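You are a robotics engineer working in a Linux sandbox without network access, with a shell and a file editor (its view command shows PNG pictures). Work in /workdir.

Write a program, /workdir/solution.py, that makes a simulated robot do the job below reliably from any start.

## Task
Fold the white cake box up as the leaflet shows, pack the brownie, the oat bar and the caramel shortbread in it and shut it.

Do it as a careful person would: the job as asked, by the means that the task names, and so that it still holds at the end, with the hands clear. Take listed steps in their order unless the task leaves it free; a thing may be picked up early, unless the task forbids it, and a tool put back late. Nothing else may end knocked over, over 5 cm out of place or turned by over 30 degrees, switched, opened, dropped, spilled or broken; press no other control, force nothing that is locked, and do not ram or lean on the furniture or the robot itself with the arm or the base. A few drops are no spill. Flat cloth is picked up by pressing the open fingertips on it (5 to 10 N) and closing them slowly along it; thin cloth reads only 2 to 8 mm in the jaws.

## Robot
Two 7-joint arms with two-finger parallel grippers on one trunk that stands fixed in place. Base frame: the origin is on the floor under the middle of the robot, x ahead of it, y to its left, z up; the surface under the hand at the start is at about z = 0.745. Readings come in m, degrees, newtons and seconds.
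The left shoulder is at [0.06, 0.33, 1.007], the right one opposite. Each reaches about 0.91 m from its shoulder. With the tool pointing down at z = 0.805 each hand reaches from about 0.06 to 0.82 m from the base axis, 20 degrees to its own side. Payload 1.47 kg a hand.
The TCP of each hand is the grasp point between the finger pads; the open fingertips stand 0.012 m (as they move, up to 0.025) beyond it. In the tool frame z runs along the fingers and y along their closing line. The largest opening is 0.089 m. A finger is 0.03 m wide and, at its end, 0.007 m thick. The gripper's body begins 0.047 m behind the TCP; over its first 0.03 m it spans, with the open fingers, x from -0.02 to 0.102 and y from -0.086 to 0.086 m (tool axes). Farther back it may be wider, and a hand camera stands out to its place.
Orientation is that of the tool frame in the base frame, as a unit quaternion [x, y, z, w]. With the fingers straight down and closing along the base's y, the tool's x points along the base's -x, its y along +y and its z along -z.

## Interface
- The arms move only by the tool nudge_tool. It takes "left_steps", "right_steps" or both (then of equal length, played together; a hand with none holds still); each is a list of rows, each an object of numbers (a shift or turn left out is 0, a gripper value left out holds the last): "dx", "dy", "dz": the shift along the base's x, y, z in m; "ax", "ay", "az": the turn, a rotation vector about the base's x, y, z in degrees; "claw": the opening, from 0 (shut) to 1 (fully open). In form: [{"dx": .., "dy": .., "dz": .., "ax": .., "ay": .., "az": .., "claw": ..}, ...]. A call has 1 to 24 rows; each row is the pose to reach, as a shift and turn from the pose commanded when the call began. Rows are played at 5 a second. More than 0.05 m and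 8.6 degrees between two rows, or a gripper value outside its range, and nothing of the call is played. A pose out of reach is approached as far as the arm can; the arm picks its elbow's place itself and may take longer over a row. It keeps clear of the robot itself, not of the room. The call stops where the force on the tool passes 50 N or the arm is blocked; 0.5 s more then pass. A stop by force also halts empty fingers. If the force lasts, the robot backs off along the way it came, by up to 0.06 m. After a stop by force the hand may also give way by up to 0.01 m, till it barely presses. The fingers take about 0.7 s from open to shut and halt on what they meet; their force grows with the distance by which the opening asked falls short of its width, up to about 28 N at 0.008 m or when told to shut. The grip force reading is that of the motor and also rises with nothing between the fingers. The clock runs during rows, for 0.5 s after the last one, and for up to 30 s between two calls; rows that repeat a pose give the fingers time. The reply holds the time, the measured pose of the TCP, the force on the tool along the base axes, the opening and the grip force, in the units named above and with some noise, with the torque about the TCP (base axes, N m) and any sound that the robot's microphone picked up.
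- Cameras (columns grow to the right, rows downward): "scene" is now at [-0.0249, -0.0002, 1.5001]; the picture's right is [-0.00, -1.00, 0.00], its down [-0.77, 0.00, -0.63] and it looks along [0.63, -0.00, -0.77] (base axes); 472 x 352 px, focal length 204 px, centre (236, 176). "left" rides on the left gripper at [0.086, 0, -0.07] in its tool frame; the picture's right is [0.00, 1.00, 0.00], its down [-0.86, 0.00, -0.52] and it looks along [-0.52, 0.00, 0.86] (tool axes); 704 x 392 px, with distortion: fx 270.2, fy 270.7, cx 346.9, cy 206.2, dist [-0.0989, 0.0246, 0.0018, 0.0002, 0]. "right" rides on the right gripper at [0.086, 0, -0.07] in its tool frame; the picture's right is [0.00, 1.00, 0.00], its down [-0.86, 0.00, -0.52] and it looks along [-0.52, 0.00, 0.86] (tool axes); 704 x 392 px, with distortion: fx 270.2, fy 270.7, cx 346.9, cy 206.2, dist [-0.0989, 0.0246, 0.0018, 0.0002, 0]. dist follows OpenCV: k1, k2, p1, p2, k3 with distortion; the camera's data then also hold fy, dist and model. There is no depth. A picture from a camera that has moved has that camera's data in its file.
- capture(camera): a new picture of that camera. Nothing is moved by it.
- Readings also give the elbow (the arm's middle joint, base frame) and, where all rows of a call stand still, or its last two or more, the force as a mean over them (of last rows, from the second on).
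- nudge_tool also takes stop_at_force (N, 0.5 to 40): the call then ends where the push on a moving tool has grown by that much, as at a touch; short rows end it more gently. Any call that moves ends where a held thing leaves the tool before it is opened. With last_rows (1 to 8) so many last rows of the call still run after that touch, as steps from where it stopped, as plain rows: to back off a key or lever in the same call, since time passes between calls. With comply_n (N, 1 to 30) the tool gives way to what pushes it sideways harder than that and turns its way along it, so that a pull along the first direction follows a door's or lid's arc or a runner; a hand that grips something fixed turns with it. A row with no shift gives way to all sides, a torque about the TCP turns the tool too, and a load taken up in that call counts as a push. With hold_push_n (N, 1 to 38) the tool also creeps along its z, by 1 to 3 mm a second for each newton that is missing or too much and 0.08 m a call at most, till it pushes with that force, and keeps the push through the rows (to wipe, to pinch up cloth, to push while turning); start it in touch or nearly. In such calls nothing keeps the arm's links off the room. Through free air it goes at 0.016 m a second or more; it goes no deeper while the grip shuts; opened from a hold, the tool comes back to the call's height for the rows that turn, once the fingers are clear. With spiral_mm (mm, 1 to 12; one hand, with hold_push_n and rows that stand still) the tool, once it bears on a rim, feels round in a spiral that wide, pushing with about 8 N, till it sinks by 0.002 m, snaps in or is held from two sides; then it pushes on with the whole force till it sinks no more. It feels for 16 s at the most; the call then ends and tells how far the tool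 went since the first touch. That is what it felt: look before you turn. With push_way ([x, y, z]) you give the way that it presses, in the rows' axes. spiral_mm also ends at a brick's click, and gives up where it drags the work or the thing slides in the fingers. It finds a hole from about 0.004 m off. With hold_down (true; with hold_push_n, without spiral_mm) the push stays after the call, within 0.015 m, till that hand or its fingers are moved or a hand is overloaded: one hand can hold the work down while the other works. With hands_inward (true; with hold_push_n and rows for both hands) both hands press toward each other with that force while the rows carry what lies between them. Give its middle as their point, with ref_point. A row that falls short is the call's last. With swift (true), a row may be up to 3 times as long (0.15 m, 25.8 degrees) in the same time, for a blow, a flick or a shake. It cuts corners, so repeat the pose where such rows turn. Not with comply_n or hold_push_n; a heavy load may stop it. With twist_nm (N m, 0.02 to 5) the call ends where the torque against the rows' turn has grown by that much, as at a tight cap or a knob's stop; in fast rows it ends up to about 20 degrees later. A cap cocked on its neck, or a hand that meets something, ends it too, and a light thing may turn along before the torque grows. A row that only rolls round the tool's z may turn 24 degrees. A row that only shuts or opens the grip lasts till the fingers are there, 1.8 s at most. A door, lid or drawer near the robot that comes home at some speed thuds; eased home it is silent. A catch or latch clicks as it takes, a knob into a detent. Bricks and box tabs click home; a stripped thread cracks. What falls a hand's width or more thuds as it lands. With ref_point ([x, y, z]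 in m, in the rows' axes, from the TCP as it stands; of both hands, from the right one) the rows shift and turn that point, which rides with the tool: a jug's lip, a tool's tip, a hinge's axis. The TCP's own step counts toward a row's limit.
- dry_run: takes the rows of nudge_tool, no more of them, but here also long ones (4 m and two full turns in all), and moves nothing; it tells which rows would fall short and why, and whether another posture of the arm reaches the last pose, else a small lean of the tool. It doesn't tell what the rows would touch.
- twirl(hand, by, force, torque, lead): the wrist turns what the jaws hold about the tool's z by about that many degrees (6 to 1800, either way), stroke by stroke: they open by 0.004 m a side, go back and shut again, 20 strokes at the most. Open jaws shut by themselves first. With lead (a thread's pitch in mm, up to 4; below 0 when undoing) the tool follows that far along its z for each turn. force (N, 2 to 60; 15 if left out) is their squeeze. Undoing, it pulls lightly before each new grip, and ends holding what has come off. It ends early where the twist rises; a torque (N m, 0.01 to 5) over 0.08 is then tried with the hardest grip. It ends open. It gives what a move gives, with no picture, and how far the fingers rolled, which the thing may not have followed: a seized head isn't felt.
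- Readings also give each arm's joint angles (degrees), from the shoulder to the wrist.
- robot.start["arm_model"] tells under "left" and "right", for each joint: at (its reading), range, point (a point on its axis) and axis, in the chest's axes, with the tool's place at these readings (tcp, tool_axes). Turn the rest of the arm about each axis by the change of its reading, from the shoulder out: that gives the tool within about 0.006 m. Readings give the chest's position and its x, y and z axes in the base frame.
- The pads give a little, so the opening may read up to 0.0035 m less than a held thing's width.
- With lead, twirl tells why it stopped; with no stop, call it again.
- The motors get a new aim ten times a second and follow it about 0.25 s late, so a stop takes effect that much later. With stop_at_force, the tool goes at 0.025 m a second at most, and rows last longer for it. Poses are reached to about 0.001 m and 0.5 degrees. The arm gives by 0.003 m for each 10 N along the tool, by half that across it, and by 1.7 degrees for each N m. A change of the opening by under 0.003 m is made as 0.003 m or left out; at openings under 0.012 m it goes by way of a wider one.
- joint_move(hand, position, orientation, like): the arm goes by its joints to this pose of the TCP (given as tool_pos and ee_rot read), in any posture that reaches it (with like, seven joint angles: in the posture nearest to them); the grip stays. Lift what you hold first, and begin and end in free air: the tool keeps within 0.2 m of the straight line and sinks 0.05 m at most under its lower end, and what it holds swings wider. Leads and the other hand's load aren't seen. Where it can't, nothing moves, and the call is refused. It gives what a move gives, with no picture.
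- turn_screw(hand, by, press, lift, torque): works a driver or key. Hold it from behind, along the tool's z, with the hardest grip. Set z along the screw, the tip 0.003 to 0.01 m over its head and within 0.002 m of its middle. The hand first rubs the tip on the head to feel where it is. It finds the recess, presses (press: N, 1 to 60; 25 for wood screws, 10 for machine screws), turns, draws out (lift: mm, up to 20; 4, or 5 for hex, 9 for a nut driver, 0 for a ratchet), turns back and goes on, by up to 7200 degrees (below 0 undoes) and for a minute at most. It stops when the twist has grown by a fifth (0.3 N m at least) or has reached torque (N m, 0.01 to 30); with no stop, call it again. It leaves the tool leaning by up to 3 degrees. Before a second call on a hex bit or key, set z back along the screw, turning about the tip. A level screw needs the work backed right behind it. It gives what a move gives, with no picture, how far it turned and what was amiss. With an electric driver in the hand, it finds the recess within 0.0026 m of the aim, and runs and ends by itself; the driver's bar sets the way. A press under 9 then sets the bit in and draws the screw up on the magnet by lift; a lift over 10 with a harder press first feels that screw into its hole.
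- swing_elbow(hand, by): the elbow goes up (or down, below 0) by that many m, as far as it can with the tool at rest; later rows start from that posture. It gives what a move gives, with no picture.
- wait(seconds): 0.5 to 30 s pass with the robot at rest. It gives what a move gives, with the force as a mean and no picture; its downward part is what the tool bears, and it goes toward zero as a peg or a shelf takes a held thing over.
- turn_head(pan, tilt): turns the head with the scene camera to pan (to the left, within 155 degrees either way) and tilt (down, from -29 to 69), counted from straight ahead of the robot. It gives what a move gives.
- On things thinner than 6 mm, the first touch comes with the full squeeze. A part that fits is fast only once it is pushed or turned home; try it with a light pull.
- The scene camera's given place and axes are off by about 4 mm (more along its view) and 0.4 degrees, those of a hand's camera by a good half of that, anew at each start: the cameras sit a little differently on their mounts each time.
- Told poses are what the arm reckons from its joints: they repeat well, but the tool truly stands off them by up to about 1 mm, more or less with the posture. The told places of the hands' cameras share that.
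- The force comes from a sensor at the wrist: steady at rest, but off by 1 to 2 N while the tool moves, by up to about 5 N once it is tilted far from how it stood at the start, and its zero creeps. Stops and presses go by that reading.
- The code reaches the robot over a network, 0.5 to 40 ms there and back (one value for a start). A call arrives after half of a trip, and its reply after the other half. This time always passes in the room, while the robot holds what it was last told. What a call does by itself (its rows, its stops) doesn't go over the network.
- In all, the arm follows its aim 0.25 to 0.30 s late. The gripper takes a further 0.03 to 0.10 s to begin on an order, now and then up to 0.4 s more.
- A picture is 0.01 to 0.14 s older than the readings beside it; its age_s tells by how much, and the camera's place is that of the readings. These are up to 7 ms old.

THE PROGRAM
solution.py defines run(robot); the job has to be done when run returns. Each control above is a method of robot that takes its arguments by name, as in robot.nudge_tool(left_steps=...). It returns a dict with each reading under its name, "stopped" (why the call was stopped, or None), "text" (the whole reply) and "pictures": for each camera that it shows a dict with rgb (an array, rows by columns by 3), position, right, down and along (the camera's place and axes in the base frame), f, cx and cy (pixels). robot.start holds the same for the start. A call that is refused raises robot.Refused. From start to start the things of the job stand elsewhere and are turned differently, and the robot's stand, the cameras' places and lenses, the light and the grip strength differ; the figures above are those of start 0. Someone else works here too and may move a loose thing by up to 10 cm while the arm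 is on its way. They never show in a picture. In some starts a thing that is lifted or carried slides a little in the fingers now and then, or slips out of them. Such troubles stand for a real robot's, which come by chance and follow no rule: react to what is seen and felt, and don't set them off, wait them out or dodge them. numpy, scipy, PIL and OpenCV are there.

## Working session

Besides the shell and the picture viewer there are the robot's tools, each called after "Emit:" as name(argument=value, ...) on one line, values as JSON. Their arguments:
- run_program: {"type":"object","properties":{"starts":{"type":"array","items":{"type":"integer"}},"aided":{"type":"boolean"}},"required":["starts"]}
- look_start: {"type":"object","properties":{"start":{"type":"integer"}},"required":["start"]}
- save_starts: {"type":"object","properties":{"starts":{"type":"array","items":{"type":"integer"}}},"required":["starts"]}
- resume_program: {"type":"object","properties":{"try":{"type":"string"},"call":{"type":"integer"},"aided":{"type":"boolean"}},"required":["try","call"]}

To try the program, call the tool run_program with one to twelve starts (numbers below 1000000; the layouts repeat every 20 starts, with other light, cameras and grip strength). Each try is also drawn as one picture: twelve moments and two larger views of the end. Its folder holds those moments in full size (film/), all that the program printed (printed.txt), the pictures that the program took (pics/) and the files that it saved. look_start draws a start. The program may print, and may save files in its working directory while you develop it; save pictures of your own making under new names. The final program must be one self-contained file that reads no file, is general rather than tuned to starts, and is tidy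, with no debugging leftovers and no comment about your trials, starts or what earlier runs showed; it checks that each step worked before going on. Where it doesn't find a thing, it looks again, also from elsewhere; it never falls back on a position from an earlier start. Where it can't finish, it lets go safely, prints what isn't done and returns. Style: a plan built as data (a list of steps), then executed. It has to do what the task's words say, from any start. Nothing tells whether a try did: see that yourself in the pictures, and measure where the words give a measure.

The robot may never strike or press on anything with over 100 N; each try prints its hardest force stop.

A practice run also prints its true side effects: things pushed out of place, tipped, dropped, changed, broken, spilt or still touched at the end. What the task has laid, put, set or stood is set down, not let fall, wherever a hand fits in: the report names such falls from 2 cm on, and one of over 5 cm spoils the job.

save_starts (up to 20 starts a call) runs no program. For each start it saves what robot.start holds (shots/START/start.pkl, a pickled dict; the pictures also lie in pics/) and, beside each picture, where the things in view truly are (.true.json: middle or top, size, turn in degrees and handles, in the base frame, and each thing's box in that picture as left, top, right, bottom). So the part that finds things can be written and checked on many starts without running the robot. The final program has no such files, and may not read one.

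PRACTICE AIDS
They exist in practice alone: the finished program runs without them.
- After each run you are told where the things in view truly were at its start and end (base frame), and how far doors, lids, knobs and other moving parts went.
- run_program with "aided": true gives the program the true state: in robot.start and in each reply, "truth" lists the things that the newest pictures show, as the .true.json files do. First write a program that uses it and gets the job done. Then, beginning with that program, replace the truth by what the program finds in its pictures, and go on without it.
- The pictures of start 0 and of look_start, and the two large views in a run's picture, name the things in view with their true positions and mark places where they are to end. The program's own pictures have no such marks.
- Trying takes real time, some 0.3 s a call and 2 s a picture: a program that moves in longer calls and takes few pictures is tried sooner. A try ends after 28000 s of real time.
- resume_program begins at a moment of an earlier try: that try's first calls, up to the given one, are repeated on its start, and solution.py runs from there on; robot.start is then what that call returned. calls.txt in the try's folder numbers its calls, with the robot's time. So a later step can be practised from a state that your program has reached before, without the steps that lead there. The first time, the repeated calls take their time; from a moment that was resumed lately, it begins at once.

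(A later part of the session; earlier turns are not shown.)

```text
truly, at the end (base frame, m): white cake box middle [0.484, 0.152, 0.746], turned 2.0 degrees; white cake box wall top middle [0.488, 0.063, 0.798], turned to 83.2 degrees (shut 90.0, open 0.0); white cake box lid flap middle [0.487, 0.071, 0.775], turned to 89.9 degrees (shut 90.0, open 0.0); white cake box front wall middle [0.488, 0.06, 0.772], turned to 89.5 degrees (shut 90.0, open 0.0); white cake box back wall middle [0.48, 0.243, 0.772], turned to 90.0 degrees (shut 90.0, open 0.0); white cake box inner wall middle [0.487, 0.067, 0.773], turned to 96.0 degrees (shut 90.0, open 0.0); white cake box right front ear middle [0.545, 0.066, 0.772], turned to 89.6 degrees (shut 90.0, open 0.0); white cake box right back ear middle [0.538, 0.243, 0.772], turned to 89.6 degrees (shut 90.0, open 0.0); white cake box lid middle [0.484, 0.157, 0.797], turned to 90.3 degrees (shut 90.0, open 0.0); white cake box left lid wing middle [0.402, 0.15, 0.777], turned to 90.0 degrees (shut 90.0, open 0.0); white cake box right lid wing middle [0.565, 0.157, 0.777], turned to 90.9 degrees (shut 90.0, open 0.0); white cake box right side middle [0.571, 0.156, 0.772], turned to 89.2 degrees (shut 90.0, open 0.0); white cake box left side middle [0.397, 0.148, 0.772], turned to 89.2 degrees (shut 90.0, open 0.0); serving slate middle [0.565, -0.238, 0.749], turned -7.0 degrees; cake box leaflet middle [0.872, 0.145, 0.878], turned -80.0 degrees
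truly, parts that move: white cake box left side turns from 90 (shut) to 0 (open) degrees: 0 at the start, -0.6 to 161.1 on the way, 89.2 at the end; white cake box left back ear turns from 90 (shut) to 0 (open) degrees: 0 at the start, -78.1 to 157.1 on the way, 89.6 at the end; white cake box left front ear turns from 90 (shut) to 0 (open) degrees: -0 at the start, -78.1 to 156.2 on the way, 89.6 at the end; white cake box back wall turns from 90 (shut) to 0 (open) degrees: -0 at the start, -0.7 to 90.5 on the way, 90 at the end; white cake box front wall turns from 90 (shut) to 0 (open) degrees: -0 at the start, -0.1 to 90.6 on the way, 89.5 at the end; white cake box wall top turns from 90 (shut) to 0 (open) degrees: -0 at the start, -0 to 85.2 on the way, 83.2 at the end; white cake box inner wall turns from 90 (shut) to 0 (open) degrees: 0 at the start, 0 to 126 on the way, 96 at the end; white cake box left lid wing turns from 90 (shut) to 0 (open) degrees: 0 at the start, 0 to 172 on the way, 90 at the end
The cakes are packed and the box is shut.

start 720: the program ran to its end; ended at 754 s after 460 calls; force stops 0; side effects: none; picture: runs/092_start720/film.png
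truly, at the start (base frame, m): white cake box middle [0.584, 0.096, 0.746], turned 20.0 degrees; brownie middle [0.57, -0.277, 0.765], turned -58.0 degrees; white cake box inside top [0.583, 0.098, 0.748], turned 20.0 degrees; oat bar middle [0.65, -0.235, 0.764], turned -65.0 degrees; caramel shortbread middle [0.73, -0.193, 0.764], turned -60.0 degrees; white cake box left back ear middle [0.439, 0.168, 0.746], turned to 0.0 degrees (shut 90.0, open 0.0); white cake box left side middle [0.478, 0.058, 0.746], turned to 0.0 degrees (shut 90.0, open 0.0); white cake box left lid wing middle [0.409, 0.28, 0.746], turned to 0.0 degrees (shut 90.0, open 0.0); white cake box back wall middle [0.544, 0.206, 0.746], turned to -0.0 degrees (shut 90.0, open 0.0); white cake box left front ear middle [0.518, -0.053, 0.746], turned to -0.0 degrees (shut 90.0, open 0.0); serving slate middle [0.65, -0.235, 0.749], turned -62.0 degrees; white cake box lid middle [0.506, 0.312, 0.746], turned to 0.0 degrees (shut 90.0, open 0.0); white cake box front wall middle [0.624, -0.014, 0.746], turned to -0.0 degrees (shut 90.0, open 0.0); white cake box wall top middle [0.633, -0.041, 0.746], turned to -0.0 degrees (shut 90.0, open 0.0); white cake box right back ear middle [0.649, 0.244, 0.746], turned to 0.0 degrees (shut 90.0, open 0.0); white cake box right side middle [0.689, 0.134, 0.746], turned to 0.0 degrees (shut 90.0, open 0.0)
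truly, at the end (base frame, m): white cake box middle [0.483, 0.142, 0.746], turned 2.0 degrees; white cake box wall top middle [0.486, 0.053, 0.798], turned to 78.8 degrees (shut 90.0, open 0.0); white cake box back wall middle [0.479, 0.233, 0.772], turned to 90.0 degrees (shut 90.0, open 0.0); white cake box front wall middle [0.486, 0.05, 0.772], turned to 89.6 degrees (shut 90.0, open 0.0); white cake box lid flap middle [0.486, 0.061, 0.775], turned to 89.7 degrees (shut 90.0, open 0.0); white cake box inner wall middle [0.486, 0.057, 0.774], turned to 100.3 degrees (shut 90.0, open 0.0); white cake box right front ear middle [0.544, 0.056, 0.772], turned to 89.6 degrees (shut 90.0, open 0.0); white cake box right back ear middle [0.538, 0.232, 0.772], turned to 89.6 degrees (shut 90.0, open 0.0); white cake box lid middle [0.483, 0.147, 0.797], turned to 90.5 degrees (shut 90.0, open 0.0); white cake box left lid wing middle [0.401, 0.14, 0.777], turned to 90.2 degrees (shut 90.0, open 0.0); white cake box right lid wing middle [0.565, 0.147, 0.777], turned to 90.1 degrees (shut 90.0, open 0.0); white cake box left side middle [0.396, 0.139, 0.772], turned to 89.2 degrees (shut 90.0, open 0.0); white cake box right side middle [0.57, 0.145, 0.772], turned to 89.2 degrees (shut 90.0, open 0.0); serving slate middle [0.65, -0.235, 0.749], turned -62.0 degrees; cake box leaflet middle [0.878, 0.213, 0.878], turned -77.0 degrees
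truly, parts that move: white cake box left back ear turns from 90 (shut) to 0 (open) degrees: 0 at the start, -78.9 to 156.4 on the way, 89.6 at the end; white cake box left side turns from 90 (shut) to 0 (open) degrees: 0 at the start, -0.7 to 161.4 on the way, 89.2 at the end; white cake box left lid wing turns from 90 (shut) to 0 (open) degrees: 0 at the start, -0.1 to 172 on the way, 90.2 at the end; white cake box back wall turns from 90 (shut) to 0 (open) degrees: -0 at the start, -1 to 90.5 on the way, 90 at the end; white cake box left front ear turns from 90 (shut) to 0 (open) degrees: -0 at the start, -78.9 to 155.6 on the way, 89.6 at the end; white cake box lid turns from 90 (shut) to 0 (open) degrees: 0 at the start, -0.4 to 90.5 on the way, 90.5 at the end; white cake box front wall turns from 90 (shut) to 0 (open) degrees: -0 at the start, -0.1 to 90.6 on the way, 89.6 at the end; white cake box wall top turns from 90 (shut) to 0 (open) degrees: -0 at the start, -0 to 80.8 on the way, 78.8 at the end
The cakes are packed and the box is shut.
```

```bash
cd /workdir && wc -l src/* && cat src/g_job* src/h_fold*
```

```text
   55 src/a_head.py
   89 src/b_model.py
  219 src/c_vision.py
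   76 src/d_table.py
   74 src/e_cakes.py
  196 src/f_arms.py
  122 src/g_job.py
  398 src/h_fold.py
  177 src/i_pack.py
   75 src/j_shut.py
   88 src/k_plan.py
 1569 total
# ---------------------------------------------------------------- what the robot knows of the job

CAMERAS = ("left", "right", "scene")
MID_TABLE = {"x": 500.0, "y": 120.0, "yaw": 0.0}
# Where, how and how hard a hand holds the base down.
Pin = namedtuple("Pin", "hand point rotation force")


class Job(Arms):
    """The arms together with the box's pose and folds, as last seen."""

    def __init__(self, robot):
        super().__init__(robot)
        self.box = {**MID_TABLE, **dict.fromkeys(PANELS, 0.0)}
        self.mounts = {camera: np.zeros(6) for camera in CAMERAS}
        self.table = self.work_place = self.pinned = self.vacated = None
        self.cakes = {}

    @property
    def pose(self):
        return np.array([self.box[k] for k in POSE])

    def at(self, point, rotation, width=0.0, offset=(0, 0, 0), pose=None):
        """The aim that puts the fingertips, or a tool point so far from them, at a point of the box frame."""
        pose = self.pose if pose is None else pose
        rotation = turn("z", pose[2]) * rotation
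        return Aim(place(point, *pose) - rotation.apply(np.add(offset, UP * tip_reach(width))), rotation, width)

    def local(self, point):
        return turn("z", -self.box["yaw"]).apply(point - place([0, 0, 0], *self.pose))

    def tip(self, hand, offset=(0, 0, 0)):
        position, rotation, width = self.measured(hand)
        return self.local(position + rotation.apply(np.add(offset, UP * tip_reach(width))))

    def force(self, hand):
        return turn("z", -self.box["yaw"]).apply(self.reply[hand + "_force"])

    def views(self, *cameras):
        return [View(camera, self.robot.capture(camera=camera)["pictures"][camera], self.balls(camera), self.mounts[camera])
                for camera in cameras]

    def find_blank(self, views):
        """Seek the flat blank all over the table, and learn from it how the cameras sit. Tells whether it is found."""
        rough = search(views, {**self.box, **MID_TABLE}, 290, 70, 14)
        best = max((adjust(views, box, LOOSE) for box in rough), key=lambda box: merit(views, box))
        self.box = adjust(views, best, LOOSE, self.mounts)
        return borne_out(views, self.box) and borne_out(views[-2:], self.box)

    def look(self, folds=(), or_unmoved=False):
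        """See how the box stands now. These folds have moved and should be near the angles given, or else where they were."""
        views, expected = self.views(*CAMERAS), {**self.box, **dict(folds)}
        found = fit(views, expected, folds)
        if or_unmoved:
            found = max(found, fit(views, self.box, folds), key=lambda box: merit(views, box) - 0.25 * min(
                sum(abs(box[name] - likely[name]) for name in folds) for likely in (expected, self.box)))
        if not borne_out(views, found):
            others = [fit(views, box, folds) for box in search(views, expected, 132, 30)]
            found = max([found] + others, key=lambda box: merit(views, box) + 10 * (box is found))
        if not borne_out(views, found, folds, 0.55):
            raise Trouble("the box is not seen as it should be")
        self.box = found

    def look_for(self, name, middle, reach, least=0.38):
        """Seek a cake, and those to be packed later, round a point with the right hand's camera. Tells whether it is found."""
        view, = self.views("right")
        likely = stuffs(view, self.table.colour)
        scores = {}
        for sought in (name, *later(name)):
            scores[sought], found = find_cake(view, likely, sought, middle, reach, self.table.edge)
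            if scores[sought] > (least if sought == name else 0.5):
                self.cakes[sought] = found
        return scores[name] > least

    def pin(self, pin, lean=(0, 0)):
        """Hold the base down with a shut hand that leans with a force that meets a push to come."""
        force = turn("z", self.box["yaw"]).apply([*lean, -pin.force])
        if self.pinned is pin:
            self.press(pin.hand, force)
            return self.look()
        self.unpin()
        for _ in range(3):
            self.travel(pin.hand, self.at([*pin.point, 100], pin.rotation))
            self.look()
            self.go(pin.hand, [self.at([*pin.point, z], pin.rotation) for z in (100, 70)])
            touching = self.at([*pin.point, CARD + 15 * abs(pin.rotation.as_matrix()[2, 0])], pin.rotation)
            if not self.go(pin.hand, [touching], 5, stop_at_force=8):
                self.pinned = pin
                self.press(pin.hand, force)
                self.look()
                if np.linalg.norm(self.tip(pin.hand)[:2] - pin.point) < 12:
                    return
            self.pinned = None
            self.ease_off(pin.hand, 100)
        raise Trouble("the base cannot be held down")

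    def unpin(self):
        if self.pinned:
            hand, self.pinned = self.pinned.hand, None
            self.ease_off(hand, 100)

    def let_go(self):
        """Open what is gripped and draw both hands back along their fingers, the one that holds down last."""
        hands = sorted(HANDS, key=lambda hand: bool(self.pinned) and self.pinned.hand == hand)
        self.pinned = None
        for hand, low in zip(hands * 2, (240, 240, 90, 90)):
            self.settle(hand)
            if self.tip(hand)[2] < low:
                self.draw_back(hand)

    def draw_back(self, hand):
        with suppress(Trouble):
            width = self.measured(hand).width
            if hand == "right" and self.cakes and width > 35 and self.holding():
                self.go(hand, [shifted(self.aims[hand], UP * (8 - self.tip(hand)[2]))], 5, stop_at_force=5)
            if width > 2:
                self.grip(hand, *np.minimum(width + np.array([6, 12, 20]), OPEN))
            back = shifted(self.aims[hand], -90 * self.aims[hand].rotation.apply(UP))
            self.go(hand, [back, shifted(back, UP * 30)], 10)
        self.settle(hand)


# ---------------------------------------------------------------- bringing the box to the work place

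SIDE = {-1: "near", 1: "far"}
WIDE_LOOK = {"left": (Aim(np.array([470.0, 400.0, 1020.0]), down(90), 0.0), [-10, 0, 0, 110, 0, 70, 80]),
             "right": (Aim(np.array([470.0, -300.0, 1020.0]), down(-90), 0.0), [10, 0, 0, 110, 0, 70, 100])}
SLIDE_LEAN = {"left": turn("x", -10) * down(0), "right": turn("x", 10) * down(0)}
DRAG_PINS = {"left": Pin("left", (0, 0), turn("x", -10) * down(90), 8), "right": Pin("right", (0, 0), turn("x", 10) * down(-90), 8)}


def over_blank(job, z, pose=None):
    return {hand: job.at(point + UP * z, SLIDE_LEAN[hand], pose=pose) for hand, point in zip(HANDS, SLIDE_POINTS)}


def together(stages):
    return {hand: [stage[hand] for stage in stages] for hand in HANDS}


def stand_back(job, ahead=0):
    for hand, (pose, posture) in WIDE_LOOK.items():
        start = job.aims[hand]
        job.go(hand, [shifted(start, (UP + 0.4 * unit(SHOULDER[hand] - start.position)) * max(1000 - start.position[2], 0))])
        job.jump(hand, shifted(pose, (ahead, 0, 0)), posture)


def survey(job):
    """Find the blank from afar and from above, and map the table round it."""
    job.move({hand: [job.aims[hand]._replace(width=0.0)] for hand in HANDS})
    views = job.views("left", "right")
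    for ahead in (0, 90, -70):
        stand_back(job, ahead)
        views += job.views(*CAMERAS)
        if job.find_blank(views):
            job.move(together([over_blank(job, 170)]))
            views += job.views("left", "right")
            if job.find_blank(views):
                break
        views = []
    else:
        raise Trouble("the blank is not found")
    job.table = Table(views, job.box)


def slide_blank(job):
    """Slide the flat blank under both hands' fingertips to where both arms reach all round it."""
    goal = job.table.best_place(FOLDING_PRINT)
    for _ in range(6):
        job.move(together([over_blank(job, 70)]))
        job.look()
        if (np.abs(job.pose - goal) < (7, 10, 3)).all():
            job.work_place = goal
            return
        way = job.table.way(job.pose, goal + np.clip(0.6 * (goal - job.pose), (-14, -20, -7), (14, 20, 7)))
        job.move(together([over_blank(job, 70), over_blank(job, 12)]))
        job.move(together([over_blank(job, 0)]), 3)
        sliding = together([over_blank(job, 0, pose) for pose in [job.pose] * 3 + list(way)])
        job.move(sliding, 10, hold_push_n=7, push_way=[0, 0, -1])
        for hand in HANDS:
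            job.ease_off(hand, 70)
            job.settle(hand)
        job.box.update(zip(POSE, job.pose + 0.75 * (way[-1] - job.pose)))
    raise Trouble("the blank does not slide to the work place")


def astray(job):
    return (job.work_place - job.pose) * (1, 1, 0)


def drag_box(job):
    """Drag the half-made box by its floor to the work place."""
    for tolerance in (15, 15, 25, 35):
        if np.linalg.norm(astray(job)) < tolerance:
            return
        pin = DRAG_PINS["left" if job.box["y"] > 250 else "right"]
        job.pin(pin)
        job.go(pin.hand, [shifted(job.aims[pin.hand], astray(job))], 8)
        job.box.update(zip(POSE, job.pose + 0.8 * astray(job)))
        job.unpin()
        job.look()
    raise Trouble("the box does not slide to the work place")


def slide_tray(job):
    """Bring the tray to where its lid can be worked."""
    job.work_place = job.table.best_place(CLOSING_PRINT)
    drag_box(job)


# ---------------------------------------------------------------- folding

SIDE_PINS = {1: Pin("right", (0, -15), turn("x", 20) * down(-90), 26), -1: Pin("left", (0, 15), turn("x", -28) * down(90), 26)}
FRONT_PIN = Pin("left", (0, 60), turn("x", -20) * down(90), 24)
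BACK_PIN = Pin("right", (38, -52), turn("y", 6) * turn("x", 11) * down(-90), 15)
LID_PIN = Pin("right", (0, 25), turn("x", 28) * down(0), 29)
RAISED = {"front wall": 38, "wall top": 4, "inner wall": 27}


def polar(angle, along, across=0.0):
    return along * cs(angle) + across * cs(angle - 90)


class Stroke:
    """Moves of a shut hand's narrow face in the upright plane across a crease: outward from it, and up."""

    FACE = (-15, 0, 0)

    def __init__(self, job, hand, crease, way):
        self.job, self.hand, self.crease = job, hand, np.r_[crease, 0]
        self.axes = np.array([np.r_[cs(way), 0], UP])
        self.rotation = turn("z", way) * turn("y", 1.5) * down(0)

    def at(self, point):
        return self.job.at(self.crease + point @ self.axes, self.rotation, 0, self.FACE)

    def go(self, points, step=35.0, **options):
        self.job.go(self.hand, [self.at(point) for point in points], step, **options)

    def where(self):
        return self.axes @ (self.job.tip(self.hand, self.FACE) - self.crease)

    def felt(self):
        return self.axes @ self.job.force(self.hand)

    def braced(self, points, force, step):
        """Go through points while the hand that holds down leans outward by this much more."""
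        job, holder = self.job, self.job.pinned.hand
        lean = give(holder, job.aims[holder], turn("z", job.box["yaw"]).apply(self.axes[0] * force))
        job.move({self.hand: [self.at(point) for point in points], holder: [shifted(job.aims[holder], lean)] * len(points)}, step)

    def lift(self, flap, length, force, angle):
        """Press on a flat flap's edge and take it up by friction. Gives the edge's distance, or None if it is up and free."""
        for _ in range(3):
            self.go([(length + 6, 70), (length + 6, 20)])
            if self.job.go(self.hand, [self.at((length + 6, 5))], 5, stop_at_force=8):
                raise Trouble(f"something lies beside the {flap}")
            self.go([(length + 6, -2.5), (length - 2, -3)], 2)
            floor, loaded = self.where()[1], np.array([length - 2 - force / 3, -4])
            self.braced([loaded], force / 2, 1.5)
            for _ in range(4):
                push, bearing = self.felt()
                if abs(force - push) < force / 12 and 1 < bearing < 5:
                    break
                loaded += np.clip((push - force) / 1.6, -5, 5), np.clip((bearing - 3) / 2.5, -2, 2)
                self.go([loaded], 1)
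            reach = self.where()[0]
            slack = loaded - (reach, floor - 1.5)
            self.go([polar(a, reach) + (0, floor) + slack * (1 + min(a, 20) / 150, 1) for a in np.linspace(0, angle, 13)], 20)
            if np.linalg.norm(self.felt()) > 3:
                return reach
            self.drop(length, force)
            self.go([(length + 6, 70)])
            self.job.look({flap: angle / 4})
            if self.job.box[flap] > 8:
                return None
        raise Trouble(f"the {flap} slips off the fingers")

    def drop(self, length, force):
        self.braced([(length + 5, self.where()[1] - 6)], -force / 2, 5)


def fold_side(job, side):
    """Lift a side, push it upright and work its crease until it stays there."""
    pin, flap = SIDE_PINS[side], SIDE[side] + " side"
    hand = "left" if side > 0 else "right"
    stroke = Stroke(job, hand, (side * 86.5, pin.point[1]), 90 - side * 90)
    job.unpin()
    job.travel(hand, job.at((side * 60, side * 170, 120), stroke.rotation), stroke.at((57, 100)))
    job.pin(pin, (side * 3, 0))
    rise = [(polar(a, 51.5, 1.5)[0] - 4, min(39.5, 51.5 * cs(a)[1] - 6.2)) for a in range(14, 91, 10)]
    if job.box[flap] < 8 and stroke.lift(flap, 51.5, 14.5, 34):
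        stroke.drop(51.5, 14.5)
    stroke.crease[1] = side * 20
    stroke.go([(57.5, 20), (57.5, 2)], 10)
    stroke.go([(47.2, 2)] + rise[:3], 4)
    stroke.rotation = turn("x", -side * 10) * stroke.rotation
    stroke.go(rise[3:], 6.5)

    def on(angle):
        return polar(angle, 40, 1.5) + (0, 1.5)

    deepest = on(159) - (0, 5)
    for _ in range(3):
        stroke.go([on(a) for a in range(80, 141, 12)] + [(on(140) + deepest) / 2, deepest], 10)
        for _ in range(3):
            missing = on(159) - stroke.where()
            if missing[1] > -1:
                break
            deepest = deepest + missing * (1, 1.1)
            stroke.go([deepest], 2)
        stroke.go([on(a) for a in range(140, 60, -12)], 15)
    stroke.go([(20, 100)])


def span(start, end, step=8):
    return np.linspace(start, end, int(abs(end - start) / step) + 2)[1:]


def fold_ear(job, side, end):
    """Grip an ear from above and turn it far in, a few times, so that it stays square."""
    hand, pin, cycles = ("left", BACK_PIN, 4) if end > 0 else ("right", FRONT_PIN, 3)
    upright, flap = np.array([side * 0.035, 0, 1]), np.array([0.0, end, 0.0])
    rest = job.box[SIDE[side] + (" back ear" if end > 0 else " front ear")]
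    first, wide = (rest, 40) if rest > 30 else (max(rest, -25), 80)

    def at(angle, width=0.0, above=0.0):
        twist = turn(unit(upright) * side * end, angle)
        point = np.array([side * 86.5, end * 88.2, 1.5]) + upright * (33 + above) + twist.apply(flap * 46)
        return job.at(point, twist * aim(-upright, -side * flap), width)

    if job.pinned is not pin:
        job.unpin()
        job.travel(hand, job.at((-60, end * 170, 120), down(0)))
    job.pin(pin, (0, end * 3))
    job.travel(hand, at(first, wide, 70))
    job.go(hand, [at(first, wide * share) for share in (1, 0.75, 0.5, 0.25, 0.05, 0, 0)], 15)
    for start in [first] + [86] * (cycles - 1):
        job.go(hand, [at(a) for a in (*span(start, 160), *span(160, 86))])
    job.go(hand, [at(86, 10), at(86, 20), at(86, 24), at(86, 24, 75)])


def raise_front_wall(job):
    """Curl the inner wall up, grip it and swing the front wall upright with it."""
    def holding(wall, pitch, width=0.0, out=26.0, aside=0.0):
        reach, z = polar(wall, 51.2) + polar(wall + 8, 6.6) + polar(pitch, out, aside)
        return job.at((0, -91.5 - reach, 1.5 + z), turn("x", 90 - pitch) * down(0), width)

    def slope():
        return sum(job.box[name] for name in RAISED)

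    curl = Stroke(job, "right", (0, -146), -90)
    job.pin(FRONT_PIN, (0, -3))
    if slope() < 18:
        job.travel("right", curl.at((60, 110)))
        job.unwind()
        job.look()
        if curl.lift("inner wall", 54, 13, 60):
            curl.drop(54, 13)
        curl.go([(60, 110)])
        job.look({"inner wall": 26})
        if slope() < 18:
            raise Trouble("the inner wall does not stay up")
    wall, pitch = job.box["front wall"], max(slope(), 58)
    aside = 0.45 * (pitch - slope())
    job.travel("right", holding(wall, pitch, 46, 120, aside))
    job.go("right", [holding(wall, pitch, 46 * share, 26 + 6 * share, aside * share)
                     for share in (1, 0.8, 0.6, 0.4, 0.2, 0, 0, 0)], 15)
    if not 1.5 < job.measured("right").width < 6:
        raise Trouble("the jaws do not hold the inner wall")
    job.go("right", [holding(a, np.interp(a, (0, 40), (66, 102))) for a in (*span(wall, 87, 6), *span(87, 40))])
    job.go("right", [holding(40, 76, width) for width in (0, 10, 20, 30)] + [holding(40, 76, 30, 85)], 20)
    job.travel("right", curl.at((0, 130)))


def roll_front_wall(job):
    """Roll the inner wall over the ears between the open jaws, pinch it to the wall and press its tabs home."""
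    def jaws(inner, outer, z, lean=30):
        width = (outer - inner) / cs(lean)[0]
        return job.at((35, -91.5 - inner, z), turn("x", lean) * down(0), width, (0, -width / 2, 0))

    def on_inner_wall(wall, bend, off=0.0):
        reach, z = polar(wall, 51.2) + polar(wall + 10, 6.6) + polar(wall + bend, 35, 5) + (3 + off, -2)
        return jaws(reach, reach + 52, max(z, 66))

    def tucking(angle):
        inner, z = (-2, 60) - 36 * cs(angle) - angle / 15
        return jaws(inner, np.interp(angle, (10, 40), (12, 1.5)), z, np.interp(angle, (15, 55), (30, 0)))

    def pinching(width):
        return job.at((38, -88.5, 13), turn("y", 12) * down(0), width)

    if job.box["front wall"] < 25:
        raise_front_wall(job)
        job.look(RAISED)
    job.pin(FRONT_PIN, (0, -2))
    wall, bend = job.box["front wall"], job.box["wall top"] + job.box["inner wall"]
    ready = on_inner_wall(wall, bend, 16)
    job.travel("right", shifted(ready, -70 * ready.rotation.apply(UP)))
    job.go("right", [ready], 15)
    job.go("right", [on_inner_wall(a, max(bend + 10, 50)) for a in span(wall, 90, 10)] + [on_inner_wall(90, 85)], 6)
    job.box["inner wall"] = 60
    if job.go("right", [tucking(a) for a in range(10, 91, 10)], 2, stop_at_force=22):
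        raise Trouble("the inner wall jams")
    job.go("right", [jaws(-8.1, 1.5, 18, 0)._replace(width=0)] * 3)
    for _ in range(3):
        opening = max(job.measured("right").width + 3, 16)
        job.go("right", [job.at((35, -88.5, 19), down(0), opening), pinching(opening)], 2)
        job.grip("right", 0, 0, 0)
        if 7 < job.measured("right").width < 11.5:
            break
    else:
        raise Trouble("the jaws do not hold the rolled wall")
    job.box["y"] += job.tip("right")[1] + 88.7
    job.go("right", [pinching(16)._replace(width=0)], 2)
    job.unpin()
    presser = turn("y", -15) * turn("x", -20) * down(90)
    job.go("left", [job.at((-55, 0, 90), presser), job.at((-55, -82, 80), presser)], 20)
    job.go("left", [job.at((-55, -82, 60), presser)], 3)
    job.clicks = 0
    for force in (15, 25, 35):
        job.press("left", -UP * force)
    for width in (3, 6, 8, 0, 3, 6, 8, 10):
        if job.clicks < 2:
            job.grip("right", width, width, width)
    job.ease_off("left", 40)
    job.go("left", [job.at((-50, 90, 110), presser)])
    job.grip("right", 12, 16, 20, 30, 40)
    job.go("right", [shifted(job.aims["right"], UP * 100)], 20)
    if job.clicks < 2:
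        raise Trouble("the tabs have not clicked home")


def lid_frame(wall, lid):
    """For these angles of back wall and lid: the lid's crease, the way along the lid, and its inner normal."""
    return np.r_[0, polar(wall, 51) + (91.6, 1.5)], np.r_[0, cs(wall + lid)], np.r_[0, cs(wall + lid + 90)]


def on_tuck(job, wall, lid, tuck, width=0.0, out=22.0, pull=0.0):
    crease, along, normal = lid_frame(wall, lid)
    flap = cs(tuck) @ np.array([along, normal])
    return job.at(crease + along * (174 + pull) + flap * out, aim(-flap, np.array([1, 0, 0])), width)


def lift_lid(job):
    """Lift the lid by its end until it stays high enough to be gripped."""
    stroke = Stroke(job, "left", (0, 142.6), 90)
    job.travel("left", stroke.at((223.5, 120)))
    job.pin(LID_PIN, (0, 1))
    reach = job.box["lid"] < 8 and stroke.lift("lid", 218.5, 9, 22)
    if reach:
        stroke.go([polar(a, reach - depth) for a, depth in ((26, 5), (30, 4), (34, 3), (38, 2), (42, 1))], 10)
        stroke.go([polar(a, reach + 3) - (0, 6) for a in (36, 28, 20)] + [(reach + 15, 60), (reach + 15, 130)], 25)


def raise_back_wall(job):
    """Take the lid by its tuck and swing the back wall upright with it, twice."""
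    job.pin(LID_PIN, (0, -2))
    wall, lid = job.box["back wall"], job.box["lid"]
    tuck = max(0, 30 - wall - lid)
    job.travel("left", on_tuck(job, wall, lid, tuck, 60, 80))
    job.go("left", [on_tuck(job, wall, lid, tuck, width) for width in (60, 45, 30, 15, 3, 0, 0)], 20)
    for angles in ((*span(wall, 20, 5), *span(20, 99, 10), *span(99, 32, 10)), (*span(32, 99, 10), *span(99, 32, 10))):
        job.go("left", [on_tuck(job, a, 12, max(0, tuck - a), pull=3) for a in angles])
    job.go("left", [on_tuck(job, 32, 12, 0, width) for width in (10, 20, 40, 60)] + [on_tuck(job, 32, 12, 0, 60, 80)])


def fold_wing(job, side):
    """Twist a wing over, then pinch it flat on the lid so that it stays square."""
    job.pin(LID_PIN, (side * 3.5, 0))
    crease, along, normal = lid_frame(job.box["back wall"], job.box["lid"])
    flap, wing = np.array([side, 0.0, 0.0]), SIDE[side] + " wing"
    rest = job.box[wing]

    def tool(tilt):
        return aim(-cs(tilt) @ np.array([along, flap]), flap)

    def gripping(angle, width=0.0, tilt=14, out=36, up=134):
        twist = turn(np.cross(flap, normal), angle)
        return job.at(crease + along * up + flap * 81.7 + twist.apply(flap * out), twist * tool(tilt), width)

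    def jaws(out, front, back):
        point = crease + along * 141 + flap * out + normal * (front + back) / 2
        return job.at(point, tool(np.interp(out, (65, 112), (22, 8))), front - back, Stroke.FACE)

    def pressing(angle):
        out, front = polar(angle, np.interp(angle, (100, 140), (32, 36)), 1.5)
        return jaws(81.7 + out, front - np.interp(angle, (90, 170), (2, 0)), -1.5 - np.interp(angle, (105, 128), (12, 0)))

    rolls = [turn(along, angle) * aim(-along, np.array([1.0, 0, 0])) for angle in range(0, -91 + side * 90, -60)]
    job.travel("left", job.at(crease + along * 255 + (60, 0, 0), rolls[0], 60))
    job.go("left", [job.at(crease + along * 255 + roll.apply([120, 0, 0]) * (1, 0, 0), roll, 60) for roll in rolls])
    if rest < 50:
        job.go("left", [gripping(rest, 60, 0, 40, 200)] + [gripping(rest, width) for width in (60, 45, 30, 15, 3, 0, 0)], 20)
        job.go("left", [gripping(a) for a in (*span(rest, 126), *span(126, 63))] + [gripping(63, w) for w in (10, 20, 30)]
               + [gripping(63, 30, 10, 45, 180), gripping(0, 44, 5, 50, 180)])
        job.look({wing: 61, "back wall": job.box["back wall"], "lid": job.box["lid"]})
        crease, along, normal = lid_frame(job.box["back wall"], job.box["lid"])
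    job.go("left", [jaws(114, 26, -14)], 20)
    job.go("left", [pressing(a) for a in range(70, 131, 10)], 6)
    job.go("left", [pressing(a) for a in range(140, 171, 10)] + [jaws(46, 1.5, 1.5)] * 3, 3)
    pinched = job.measured("left").width < 10
    job.go("left", [pressing(a) for a in range(160, 69, -10)], 8)
    job.go("left", [jaws(114, 26, -14), job.at(crease + along * 190 + flap * 120, tool(0), 43),
                    job.at(crease + along * 255 + flap * 100, tool(0), 43)])
    if not pinched:
        raise Trouble(f"the {wing} is not pinched flat")


def fold_tuck(job):
    """Twist the tuck over."""
    job.pin(LID_PIN)
    wall, lid, rest = (job.box[name] for name in ("back wall", "lid", "tuck"))
    job.travel("left", on_tuck(job, wall, lid, rest, 60, 96))
    job.go("left", [on_tuck(job, wall, lid, rest, width, 24) for width in (60, 45, 30, 15, 3, 0, 0)], 20)
    job.go("left", [on_tuck(job, wall, lid, a, 0, 24, 1) for a in (*span(rest, 106, 6), *span(106, 50, 6))])
    job.go("left", [on_tuck(job, wall, lid, 50, width, 24) for width in (10, 20, 40)] + [on_tuck(job, wall, lid, 50, 40, 90)])
    job.travel("left", job.at((0, 330, 250), turn("x", -30) * down(0)))
    job.unpin()
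```

```bash
cd /workdir && cat src/k_plan* src/f_arms* && cat rp.py && cat runs/092_start690/printed.txt && cat runs/092_start690/calls.txt | tail -40
```

```text
# ---------------------------------------------------------------- the plan

# A step's result names the folds that the cameras must show after it.
Step = namedtuple("Step", "name action arguments result", defaults=((), {}))
Angle = namedtuple("Angle", "usual least most", defaults=(-90, 130))
PLAN = [
    Step("find the blank", survey),
    Step("slide the blank to the work place", slide_blank),
    Step("fold the far side up", fold_side, (1,),
         {"far side": Angle(89, 84, 96), "far front ear": Angle(-38), "far back ear": Angle(-38)}),
    Step("fold the near side up", fold_side, (-1,),
         {"near side": Angle(89, 84, 96), "near front ear": Angle(-38), "near back ear": Angle(-38)}),
    Step("fold the near front ear in", fold_ear, (-1, -1), {"near front ear": Angle(85, 81, 100)}),
    Step("fold the far front ear in", fold_ear, (1, -1), {"far front ear": Angle(85, 81, 100)}),
    Step("raise the front wall", raise_front_wall, (),
         {"front wall": Angle(38, 29, 60), "wall top": Angle(4), "inner wall": Angle(27)}),
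    Step("roll the front wall over the ears", roll_front_wall, (),
         {"front wall": Angle(90, 85, 96), "wall top": Angle(80), "inner wall": Angle(100, 90)}),
    Step("slide the box to the packing place", slide_tray),
    Step("fold the near back ear in", fold_ear, (-1, 1), {"near back ear": Angle(86, 84, 100)}),
    Step("fold the far back ear in", fold_ear, (1, 1), {"far back ear": Angle(86, 84, 100)}),
    Step("lift the lid", lift_lid, (), {"lid": Angle(11, 8, 30), "tuck": Angle(1)}),
    Step("raise the back wall", raise_back_wall, (), {"back wall": Angle(28, 18, 50), "lid": Angle(12, 0, 30), "tuck": Angle(0)}),
    Step("fold the far wing", fold_wing, (1,), {"far wing": Angle(91, 85, 100)}),
    Step("fold the near wing", fold_wing, (-1,), {"near wing": Angle(91, 85, 100)}),
    Step("fold the tuck", fold_tuck, (), {"tuck": Angle(49, 38, 70)}),
    Step("pack the brownie", pack, ("brownie",)),
    Step("pack the oat bar", pack, ("oat bar",)),
    Step("pack the caramel shortbread", pack, ("caramel shortbread",)),
    Step("shut the lid", shut_lid, (), {"back wall": Angle(88, 82, 96), "lid": Angle(92, 86, 100)}),
]


def usual(step):
    return {name: angle.usual for name, angle in step.result.items()}


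def recover(job, step):
    """Let go, see what has become of the box, if need be from high above, and fetch it back if it has strayed."""
    job.let_go()
    if not job.table:
        return
    try:
        job.unwind()
        job.look(usual(step), or_unmoved=True)
    except Trouble:
        stand_back(job)
        job.look(usual(step), or_unmoved=True)
    if job.work_place is not None and not job.cakes and np.linalg.norm(astray(job)) > 35:
        stand_back(job)
        drag_box(job)
        stand_back(job)


def faults(job, step, slack):
    return [f"the {name} stands at {job.box[name]:.0f} degrees" for name, angle in step.result.items()
            if not angle.least - slack <= job.box[name] <= angle.most + slack]


def carry_out(job, step):
    """Do a step and check its result, up to five times and less strictly after the first. Tells whether it is done."""
    troubled = False
    for slack in (0, 2, 4, 4, 4):
        try:
            if troubled:
                recover(job, step)
            if not troubled or not step.result or faults(job, step, 0):
                step.action(job, *step.arguments)
                if step.result:
                    job.look(usual(step))
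            troubled = False
            if not faults(job, step, slack):
                return True
            print(f"{step.name}: {', '.join(faults(job, step, slack))}")
        except Trouble as trouble:
            troubled = True
            print(f"{step.name}: {trouble}")
    return False


def run(robot):
    job = Job(robot)
    for number, step in enumerate(PLAN):
        if not carry_out(job, step):
            job.let_go()
            print("Not done:", "; ".join(step.name for step in PLAN[number:]))
            return
    print("The cakes are packed and the box is shut.")
# ---------------------------------------------------------------- the arms

OPEN = 88.9
SHOULDER = {"left": np.array([60.0, 330.0, 1007.0]), "right": np.array([60.0, -330.0, 1007.0])}
Aim = namedtuple("Aim", "position rotation width")


def tip_reach(width):
    """How far the fingertips stand beyond the TCP at this opening."""
    return np.sqrt(55.0 ** 2 - (width / 2 - 9) ** 2) - 29.9


def between(a, b, share):
    turned = Rotation.from_rotvec((b.rotation * a.rotation.inv()).as_rotvec() * share)
    return Aim(a.position + (b.position - a.position) * share, turned * a.rotation, a.width + (b.width - a.width) * share)


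def shifted(pose, shift):
    return pose._replace(position=pose.position + shift)


def azimuth(vector):
    return np.degrees(np.arctan2(vector[1], vector[0]))


def lean_and_roll(hand, pose, wrist=0.0):
    """A pose's lean from fingers down (a rotation vector), and its camera's way, in the turn that the wrist is in."""
    along = pose.rotation.apply(UP)
    lean = unit(np.cross(-UP, along) + 1e-9) * np.arccos(np.clip(-along[2], -1, 1))
    camera = (Rotation.from_rotvec(-lean) * pose.rotation).apply([1, 0, 0])
    expected = azimuth(pose.position - SHOULDER[hand]) + wrist
    return lean, expected + (azimuth(camera) - expected + 180) % 360 - 180


def stretch(hand, pose):
    """How far the arm has to reach for a pose; 640 is its length."""
    along = pose.rotation.apply(UP)
    wrist = pose.position - 246.8 * along - SHOULDER[hand]
    height = wrist @ along
    return np.hypot(height, np.linalg.norm(wrist - height * along) - 76)


def give(hand, pose, force):
    """How far an aim has to lie beyond a pose for the tool to push there with this force."""
    toward = (SHOULDER[hand] - pose.position) * (1, 1, 0) / 600
    return force * np.array([0.58, 0.58, 0.25 + 0.5 * toward @ toward]) - 0.3 * (force[2] * toward + (force @ toward) * UP)


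def in_rows(start, stages, step):
    """Stages (each an aim for every hand that moves) with others put between them, close enough for rows."""
    rows = []
    for a, b in zip([start] + stages, stages):
        count = int(max(max(np.linalg.norm(b[hand].position - a[hand].position) / step,
                            np.degrees((b[hand].rotation * a[hand].rotation.inv()).magnitude()) / 7.4) for hand in b) - 1e-6) + 1
        rows += [{hand: between(a[hand], b[hand], (i + 1) / count) for hand in b} for i in range(count)]
    return rows


def too_short(note):
    gaps = np.array(re.findall(r"short by ([\d.]+) m and ([\d.]+) deg", note), float)
    return not len(gaps) or (gaps > [0.004, 4]).any()


class Arms:
    """The robot's controls in terms of absolute aims."""

    def __init__(self, robot):
        self.robot, self.reply, self.clicks = robot, robot.start, 0
        self.aims = {hand: self.measured(hand) for hand in HANDS}

    def call(self, control, **arguments):
        try:
            self.reply = getattr(self.robot, control)(**arguments)
        except self.robot.Refused as refusal:
            raise Trouble(f"the robot refused a move: {refusal}") from None
        self.clicks += self.reply["text"].partition("heard:")[2].partition("\n")[0].count("click")
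        return self.reply["stopped"]

    def measured(self, hand):
        return Aim(np.array(self.reply[hand + "_tool_pos"]) * 1000, Rotation.from_quat(self.reply[hand + "_ee_rot"]),
                   self.reply[hand + "_gripper_width"] * 1000)

    def settle(self, hand):
        """Take the measured pose for the commanded one."""
        self.aims[hand] = self.measured(hand)._replace(width=self.aims[hand].width)

    def holding(self):
        return self.reply["right_grasp_force"] > 0.6

    def rows(self, hand, path):
        start = self.aims[hand]
        return [dict(zip(("dx", "dy", "dz", "ax", "ay", "az", "claw"), map(float, (
            *(pose.position - start.position) / 1000, *(pose.rotation * start.rotation.inv()).as_rotvec(degrees=True),
            np.clip(pose.width / OPEN, 0, 1))))) for pose in path]

    def move(self, ways, step=35.0, carrying=False, **options):
        """Take hands together through equally many aims, step mm a row. True if a touch or a lost load ended it."""
        stages = [dict(zip(ways, goals)) for goals in zip(*ways.values())]
        while stages:
            stages = in_rows({hand: self.aims[hand] for hand in ways}, stages, step)
            path = [dict(self.aims)] + stages[:24]
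            stopped = self.call("nudge_tool", **{hand + "_steps": self.rows(hand, [stage[hand] for stage in path[1:]])
                                                 for hand in ways}, **options) or ""
            short = re.search(r"as far as the arm can: row (\d+).*", self.reply["text"])
            ended = short or re.search(r"row (\d+)", stopped)
            row = int(ended[1]) if ended else len(path) - 1
            touched, slipped = "as much as was asked" in stopped, "left the tool" in stopped
            for hand in ways:
                self.aims[hand] = path[row][hand]
                if touched:
                    a, b = path[row - 1][hand], path[row][hand]
                    way = b.position - a.position
                    share = (self.measured(hand).position - a.position) @ way / max(way @ way, 1e-9)
                    self.aims[hand] = between(a, b, np.clip(share, -4, 1))
                elif stopped or short:
                    self.settle(hand)
            for hand in HANDS:
                held = self.aims[hand]
                given = np.linalg.norm(held.position - self.measured(hand).position)
                if given > 5 + np.linalg.norm(self.reply[hand + "_force"]) or stopped and not touched:
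                    self.settle(hand)
                    if slipped and given > 3:
                        self.go(hand, [held], 5)
            if short and too_short(short[0]):
                raise Trouble("a pose is out of reach")
            if touched or slipped and carrying and not self.holding():
                return True
            if stopped and not slipped:
                raise Trouble(stopped)
            stages = stages[row - slipped:]
        return False

    def go(self, hand, way, step=35.0, **options):
        return self.move({hand: way}, step, **options)

    def grip(self, hand, *widths):
        self.go(hand, [self.aims[hand]._replace(width=width) for width in widths])

    def travel(self, hand, *goals, **options):
        """Go through free air, rolling the way round that does not turn the camera past the shoulder."""
        way, wrist = [self.aims[hand]], self.reply[hand + "_joint angles"][6] * (1 if hand == "left" else -1)
        for goal in goals:
            start = way[-1]
            (lean0, roll0), (lean1, roll1) = lean_and_roll(hand, start, wrist), lean_and_roll(hand, goal)
            wrist = 0.0
            for share in np.linspace(0, 1, int(abs(roll1 - roll0) / 60) + 2)[1:]:
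                rotation = Rotation.from_rotvec(lean0 + (lean1 - lean0) * share) * down(roll0 + (roll1 - roll0) * share)
                way.append(between(start, goal, share)._replace(rotation=rotation))
        return self.go(hand, way[1:], **options)

    def jump(self, hand, goal, like):
        """Go by the joints to the posture nearest to like."""
        stopped = self.call("joint_move", hand=hand, position=(goal.position / 1000).tolist(),
                            orientation=goal.rotation.as_quat().tolist(), like=like)
        self.settle(hand)
        if stopped:
            raise Trouble(stopped)
        self.aims[hand] = goal._replace(width=self.aims[hand].width)

    def unwind(self):
        """Turn the right arm's first joint back toward the hand where it has wound round."""
        pose = self.aims["right"]
        way = azimuth(pose.position - SHOULDER["right"])
        if abs(self.reply["right_joint angles"][0] - way) > 42:
            self.jump("right", pose, [way, 8, 0, 118, 0, 50, way - lean_and_roll("right", pose)[1]])

    def press(self, hand, force):
        """Push on what the tool touches with this force, and keep pushing."""
        for _ in range(5):
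            missing = np.add(force, self.reply[hand + "_force"])
            if np.linalg.norm(missing) < 2:
                return
            self.go(hand, [shifted(self.aims[hand], give(hand, self.aims[hand], missing))], 3)

    def ease_off(self, hand, height):
        """End a press and rise."""
        slack = self.aims[hand]._replace(position=self.measured(hand).position)
        self.go(hand, [between(self.aims[hand], slack, share) for share in (0.3, 0.6, 0.8, 1)]
                + [shifted(slack, UP * z) for z in (4, height)])

    def balls(self, camera):
        """Balls that cover what a camera sees of the hands and forearms."""
        balls = []
        for hand in HANDS:
            position, rotation, width = self.measured(hand)
            own = [((x, side * (width / 2 + y), tip_reach(width) - z), radius) for side in (-1, 1) for x, y, z, radius in
                   ((-8, 3, 6, 11), (8, 3, 6, 11), (0, 6, 22, 19), (0, 12, 42, 22), (0, 20, 62, 24))]
            if camera != hand:
                own += [((0, 0, -90), 55), ((0, 0, -150), 50), ((0, 0, -210), 50), ((86, 0, -65), 28), ((60, 0, -110), 25)]
            balls += [(position + rotation.apply(centre), radius) for centre, radius in own]
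            if camera == "scene":
                wrist, elbow = position - 270 * rotation.apply(UP), np.array(self.reply[hand + "_elbow"]) * 1000
                balls += [(centre, 62) for centre in np.linspace(wrist, elbow, 7)]
        return balls


"""replay of an unaided look from its pictures"""
from vt import *
import json
from PIL import Image
def tool_of(meta):
    r,d,a=(np.array(meta[k]) for k in('right','down','along'))
    C=np.array([[0,1,0],[-.856,0,-.517],[-.517,0,.856]]); R=np.column_stack([r,d,a])@C
    R=Rotation.from_matrix(R); return np.array(meta['position'])-R.apply([.086,0,-.07]),R
def replay(run,n,widths=(0,0)):
    p=f'runs/{run}/pics/'; names=[f'{n-2:03d}_left',f'{n-1:03d}_right',f'{n:03d}_scene']
    metas=[json.load(open(p+x+'.json')) for x in names]
    A=Arms.__new__(Arms); A.reply={}
    for h,m,w in zip(HANDS,metas,widths):
        t,R=tool_of(m); A.reply.update({h+'_tool_pos':t,h+'_ee_rot':R.as_quat(),h+'_gripper_width':w/1000,h+'_elbow':(SHOULDER[h]+[100,0,280])/1000})
    return [View(c,dict(m,rgb=np.array(Image.open(p+x+'.png').convert('RGB'))),A.balls(c),np.zeros(6)) for c,m,x in zip(CAMERAS,metas,names)]
slide the blank to the work place: stopped in row 23 (left hand): the force on the tool passed its limit at 50 N (the readings are from after the stop); the commanded pose is now the measured one
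slide the blank to the work place: the box is not seen as it should be
slide the blank to the work place: the box is not seen as it should be
slide the blank to the work place: the box is not seen as it should be
slide the blank to the work place: the box is not seen as it should be
Not done: slide the blank to the work place; fold the far side up; fold the near side up; fold the near front ear in; fold the far front ear in; raise the front wall; roll the front wall over the ears; slide the box to the packing place; fold the near back ear in; fold the far back ear in; lift the lid; raise the back wall; fold the far wing; fold the near wing; fold the tuck; pack the brownie; pack the oat bar; pack the caramel shortbread; shut the lid
24 41.8 s capture
25 41.8 s capture
26 41.8 s capture
27 44.4 s nudge_tool
28 46.9 s joint_move
29 48.3 s nudge_tool
30 50.3 s joint_move
31 50.3 s capture
32 50.3 s capture
33 50.3 s capture
34 51.5 s capture
35 51.5 s capture
36 51.6 s capture
37 53.5 s nudge_tool
38 54.3 s joint_move
39 55.0 s nudge_tool
40 55.8 s joint_move
41 55.8 s capture
42 55.8 s capture
43 55.9 s capture
44 57.2 s capture
45 57.2 s capture
46 57.2 s capture
47 59.2 s nudge_tool
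48 59.9 s joint_move
49 60.7 s nudge_tool
50 61.4 s joint_move
51 61.4 s capture
52 61.5 s capture
53 61.5 s capture
54 62.7 s capture
55 62.7 s capture
56 62.7 s capture
57 64.7 s nudge_tool
58 65.4 s joint_move
59 66.2 s nudge_tool
60 66.9 s joint_move
61 66.9 s capture
62 67.0 s capture
63 67.0 s capture
```

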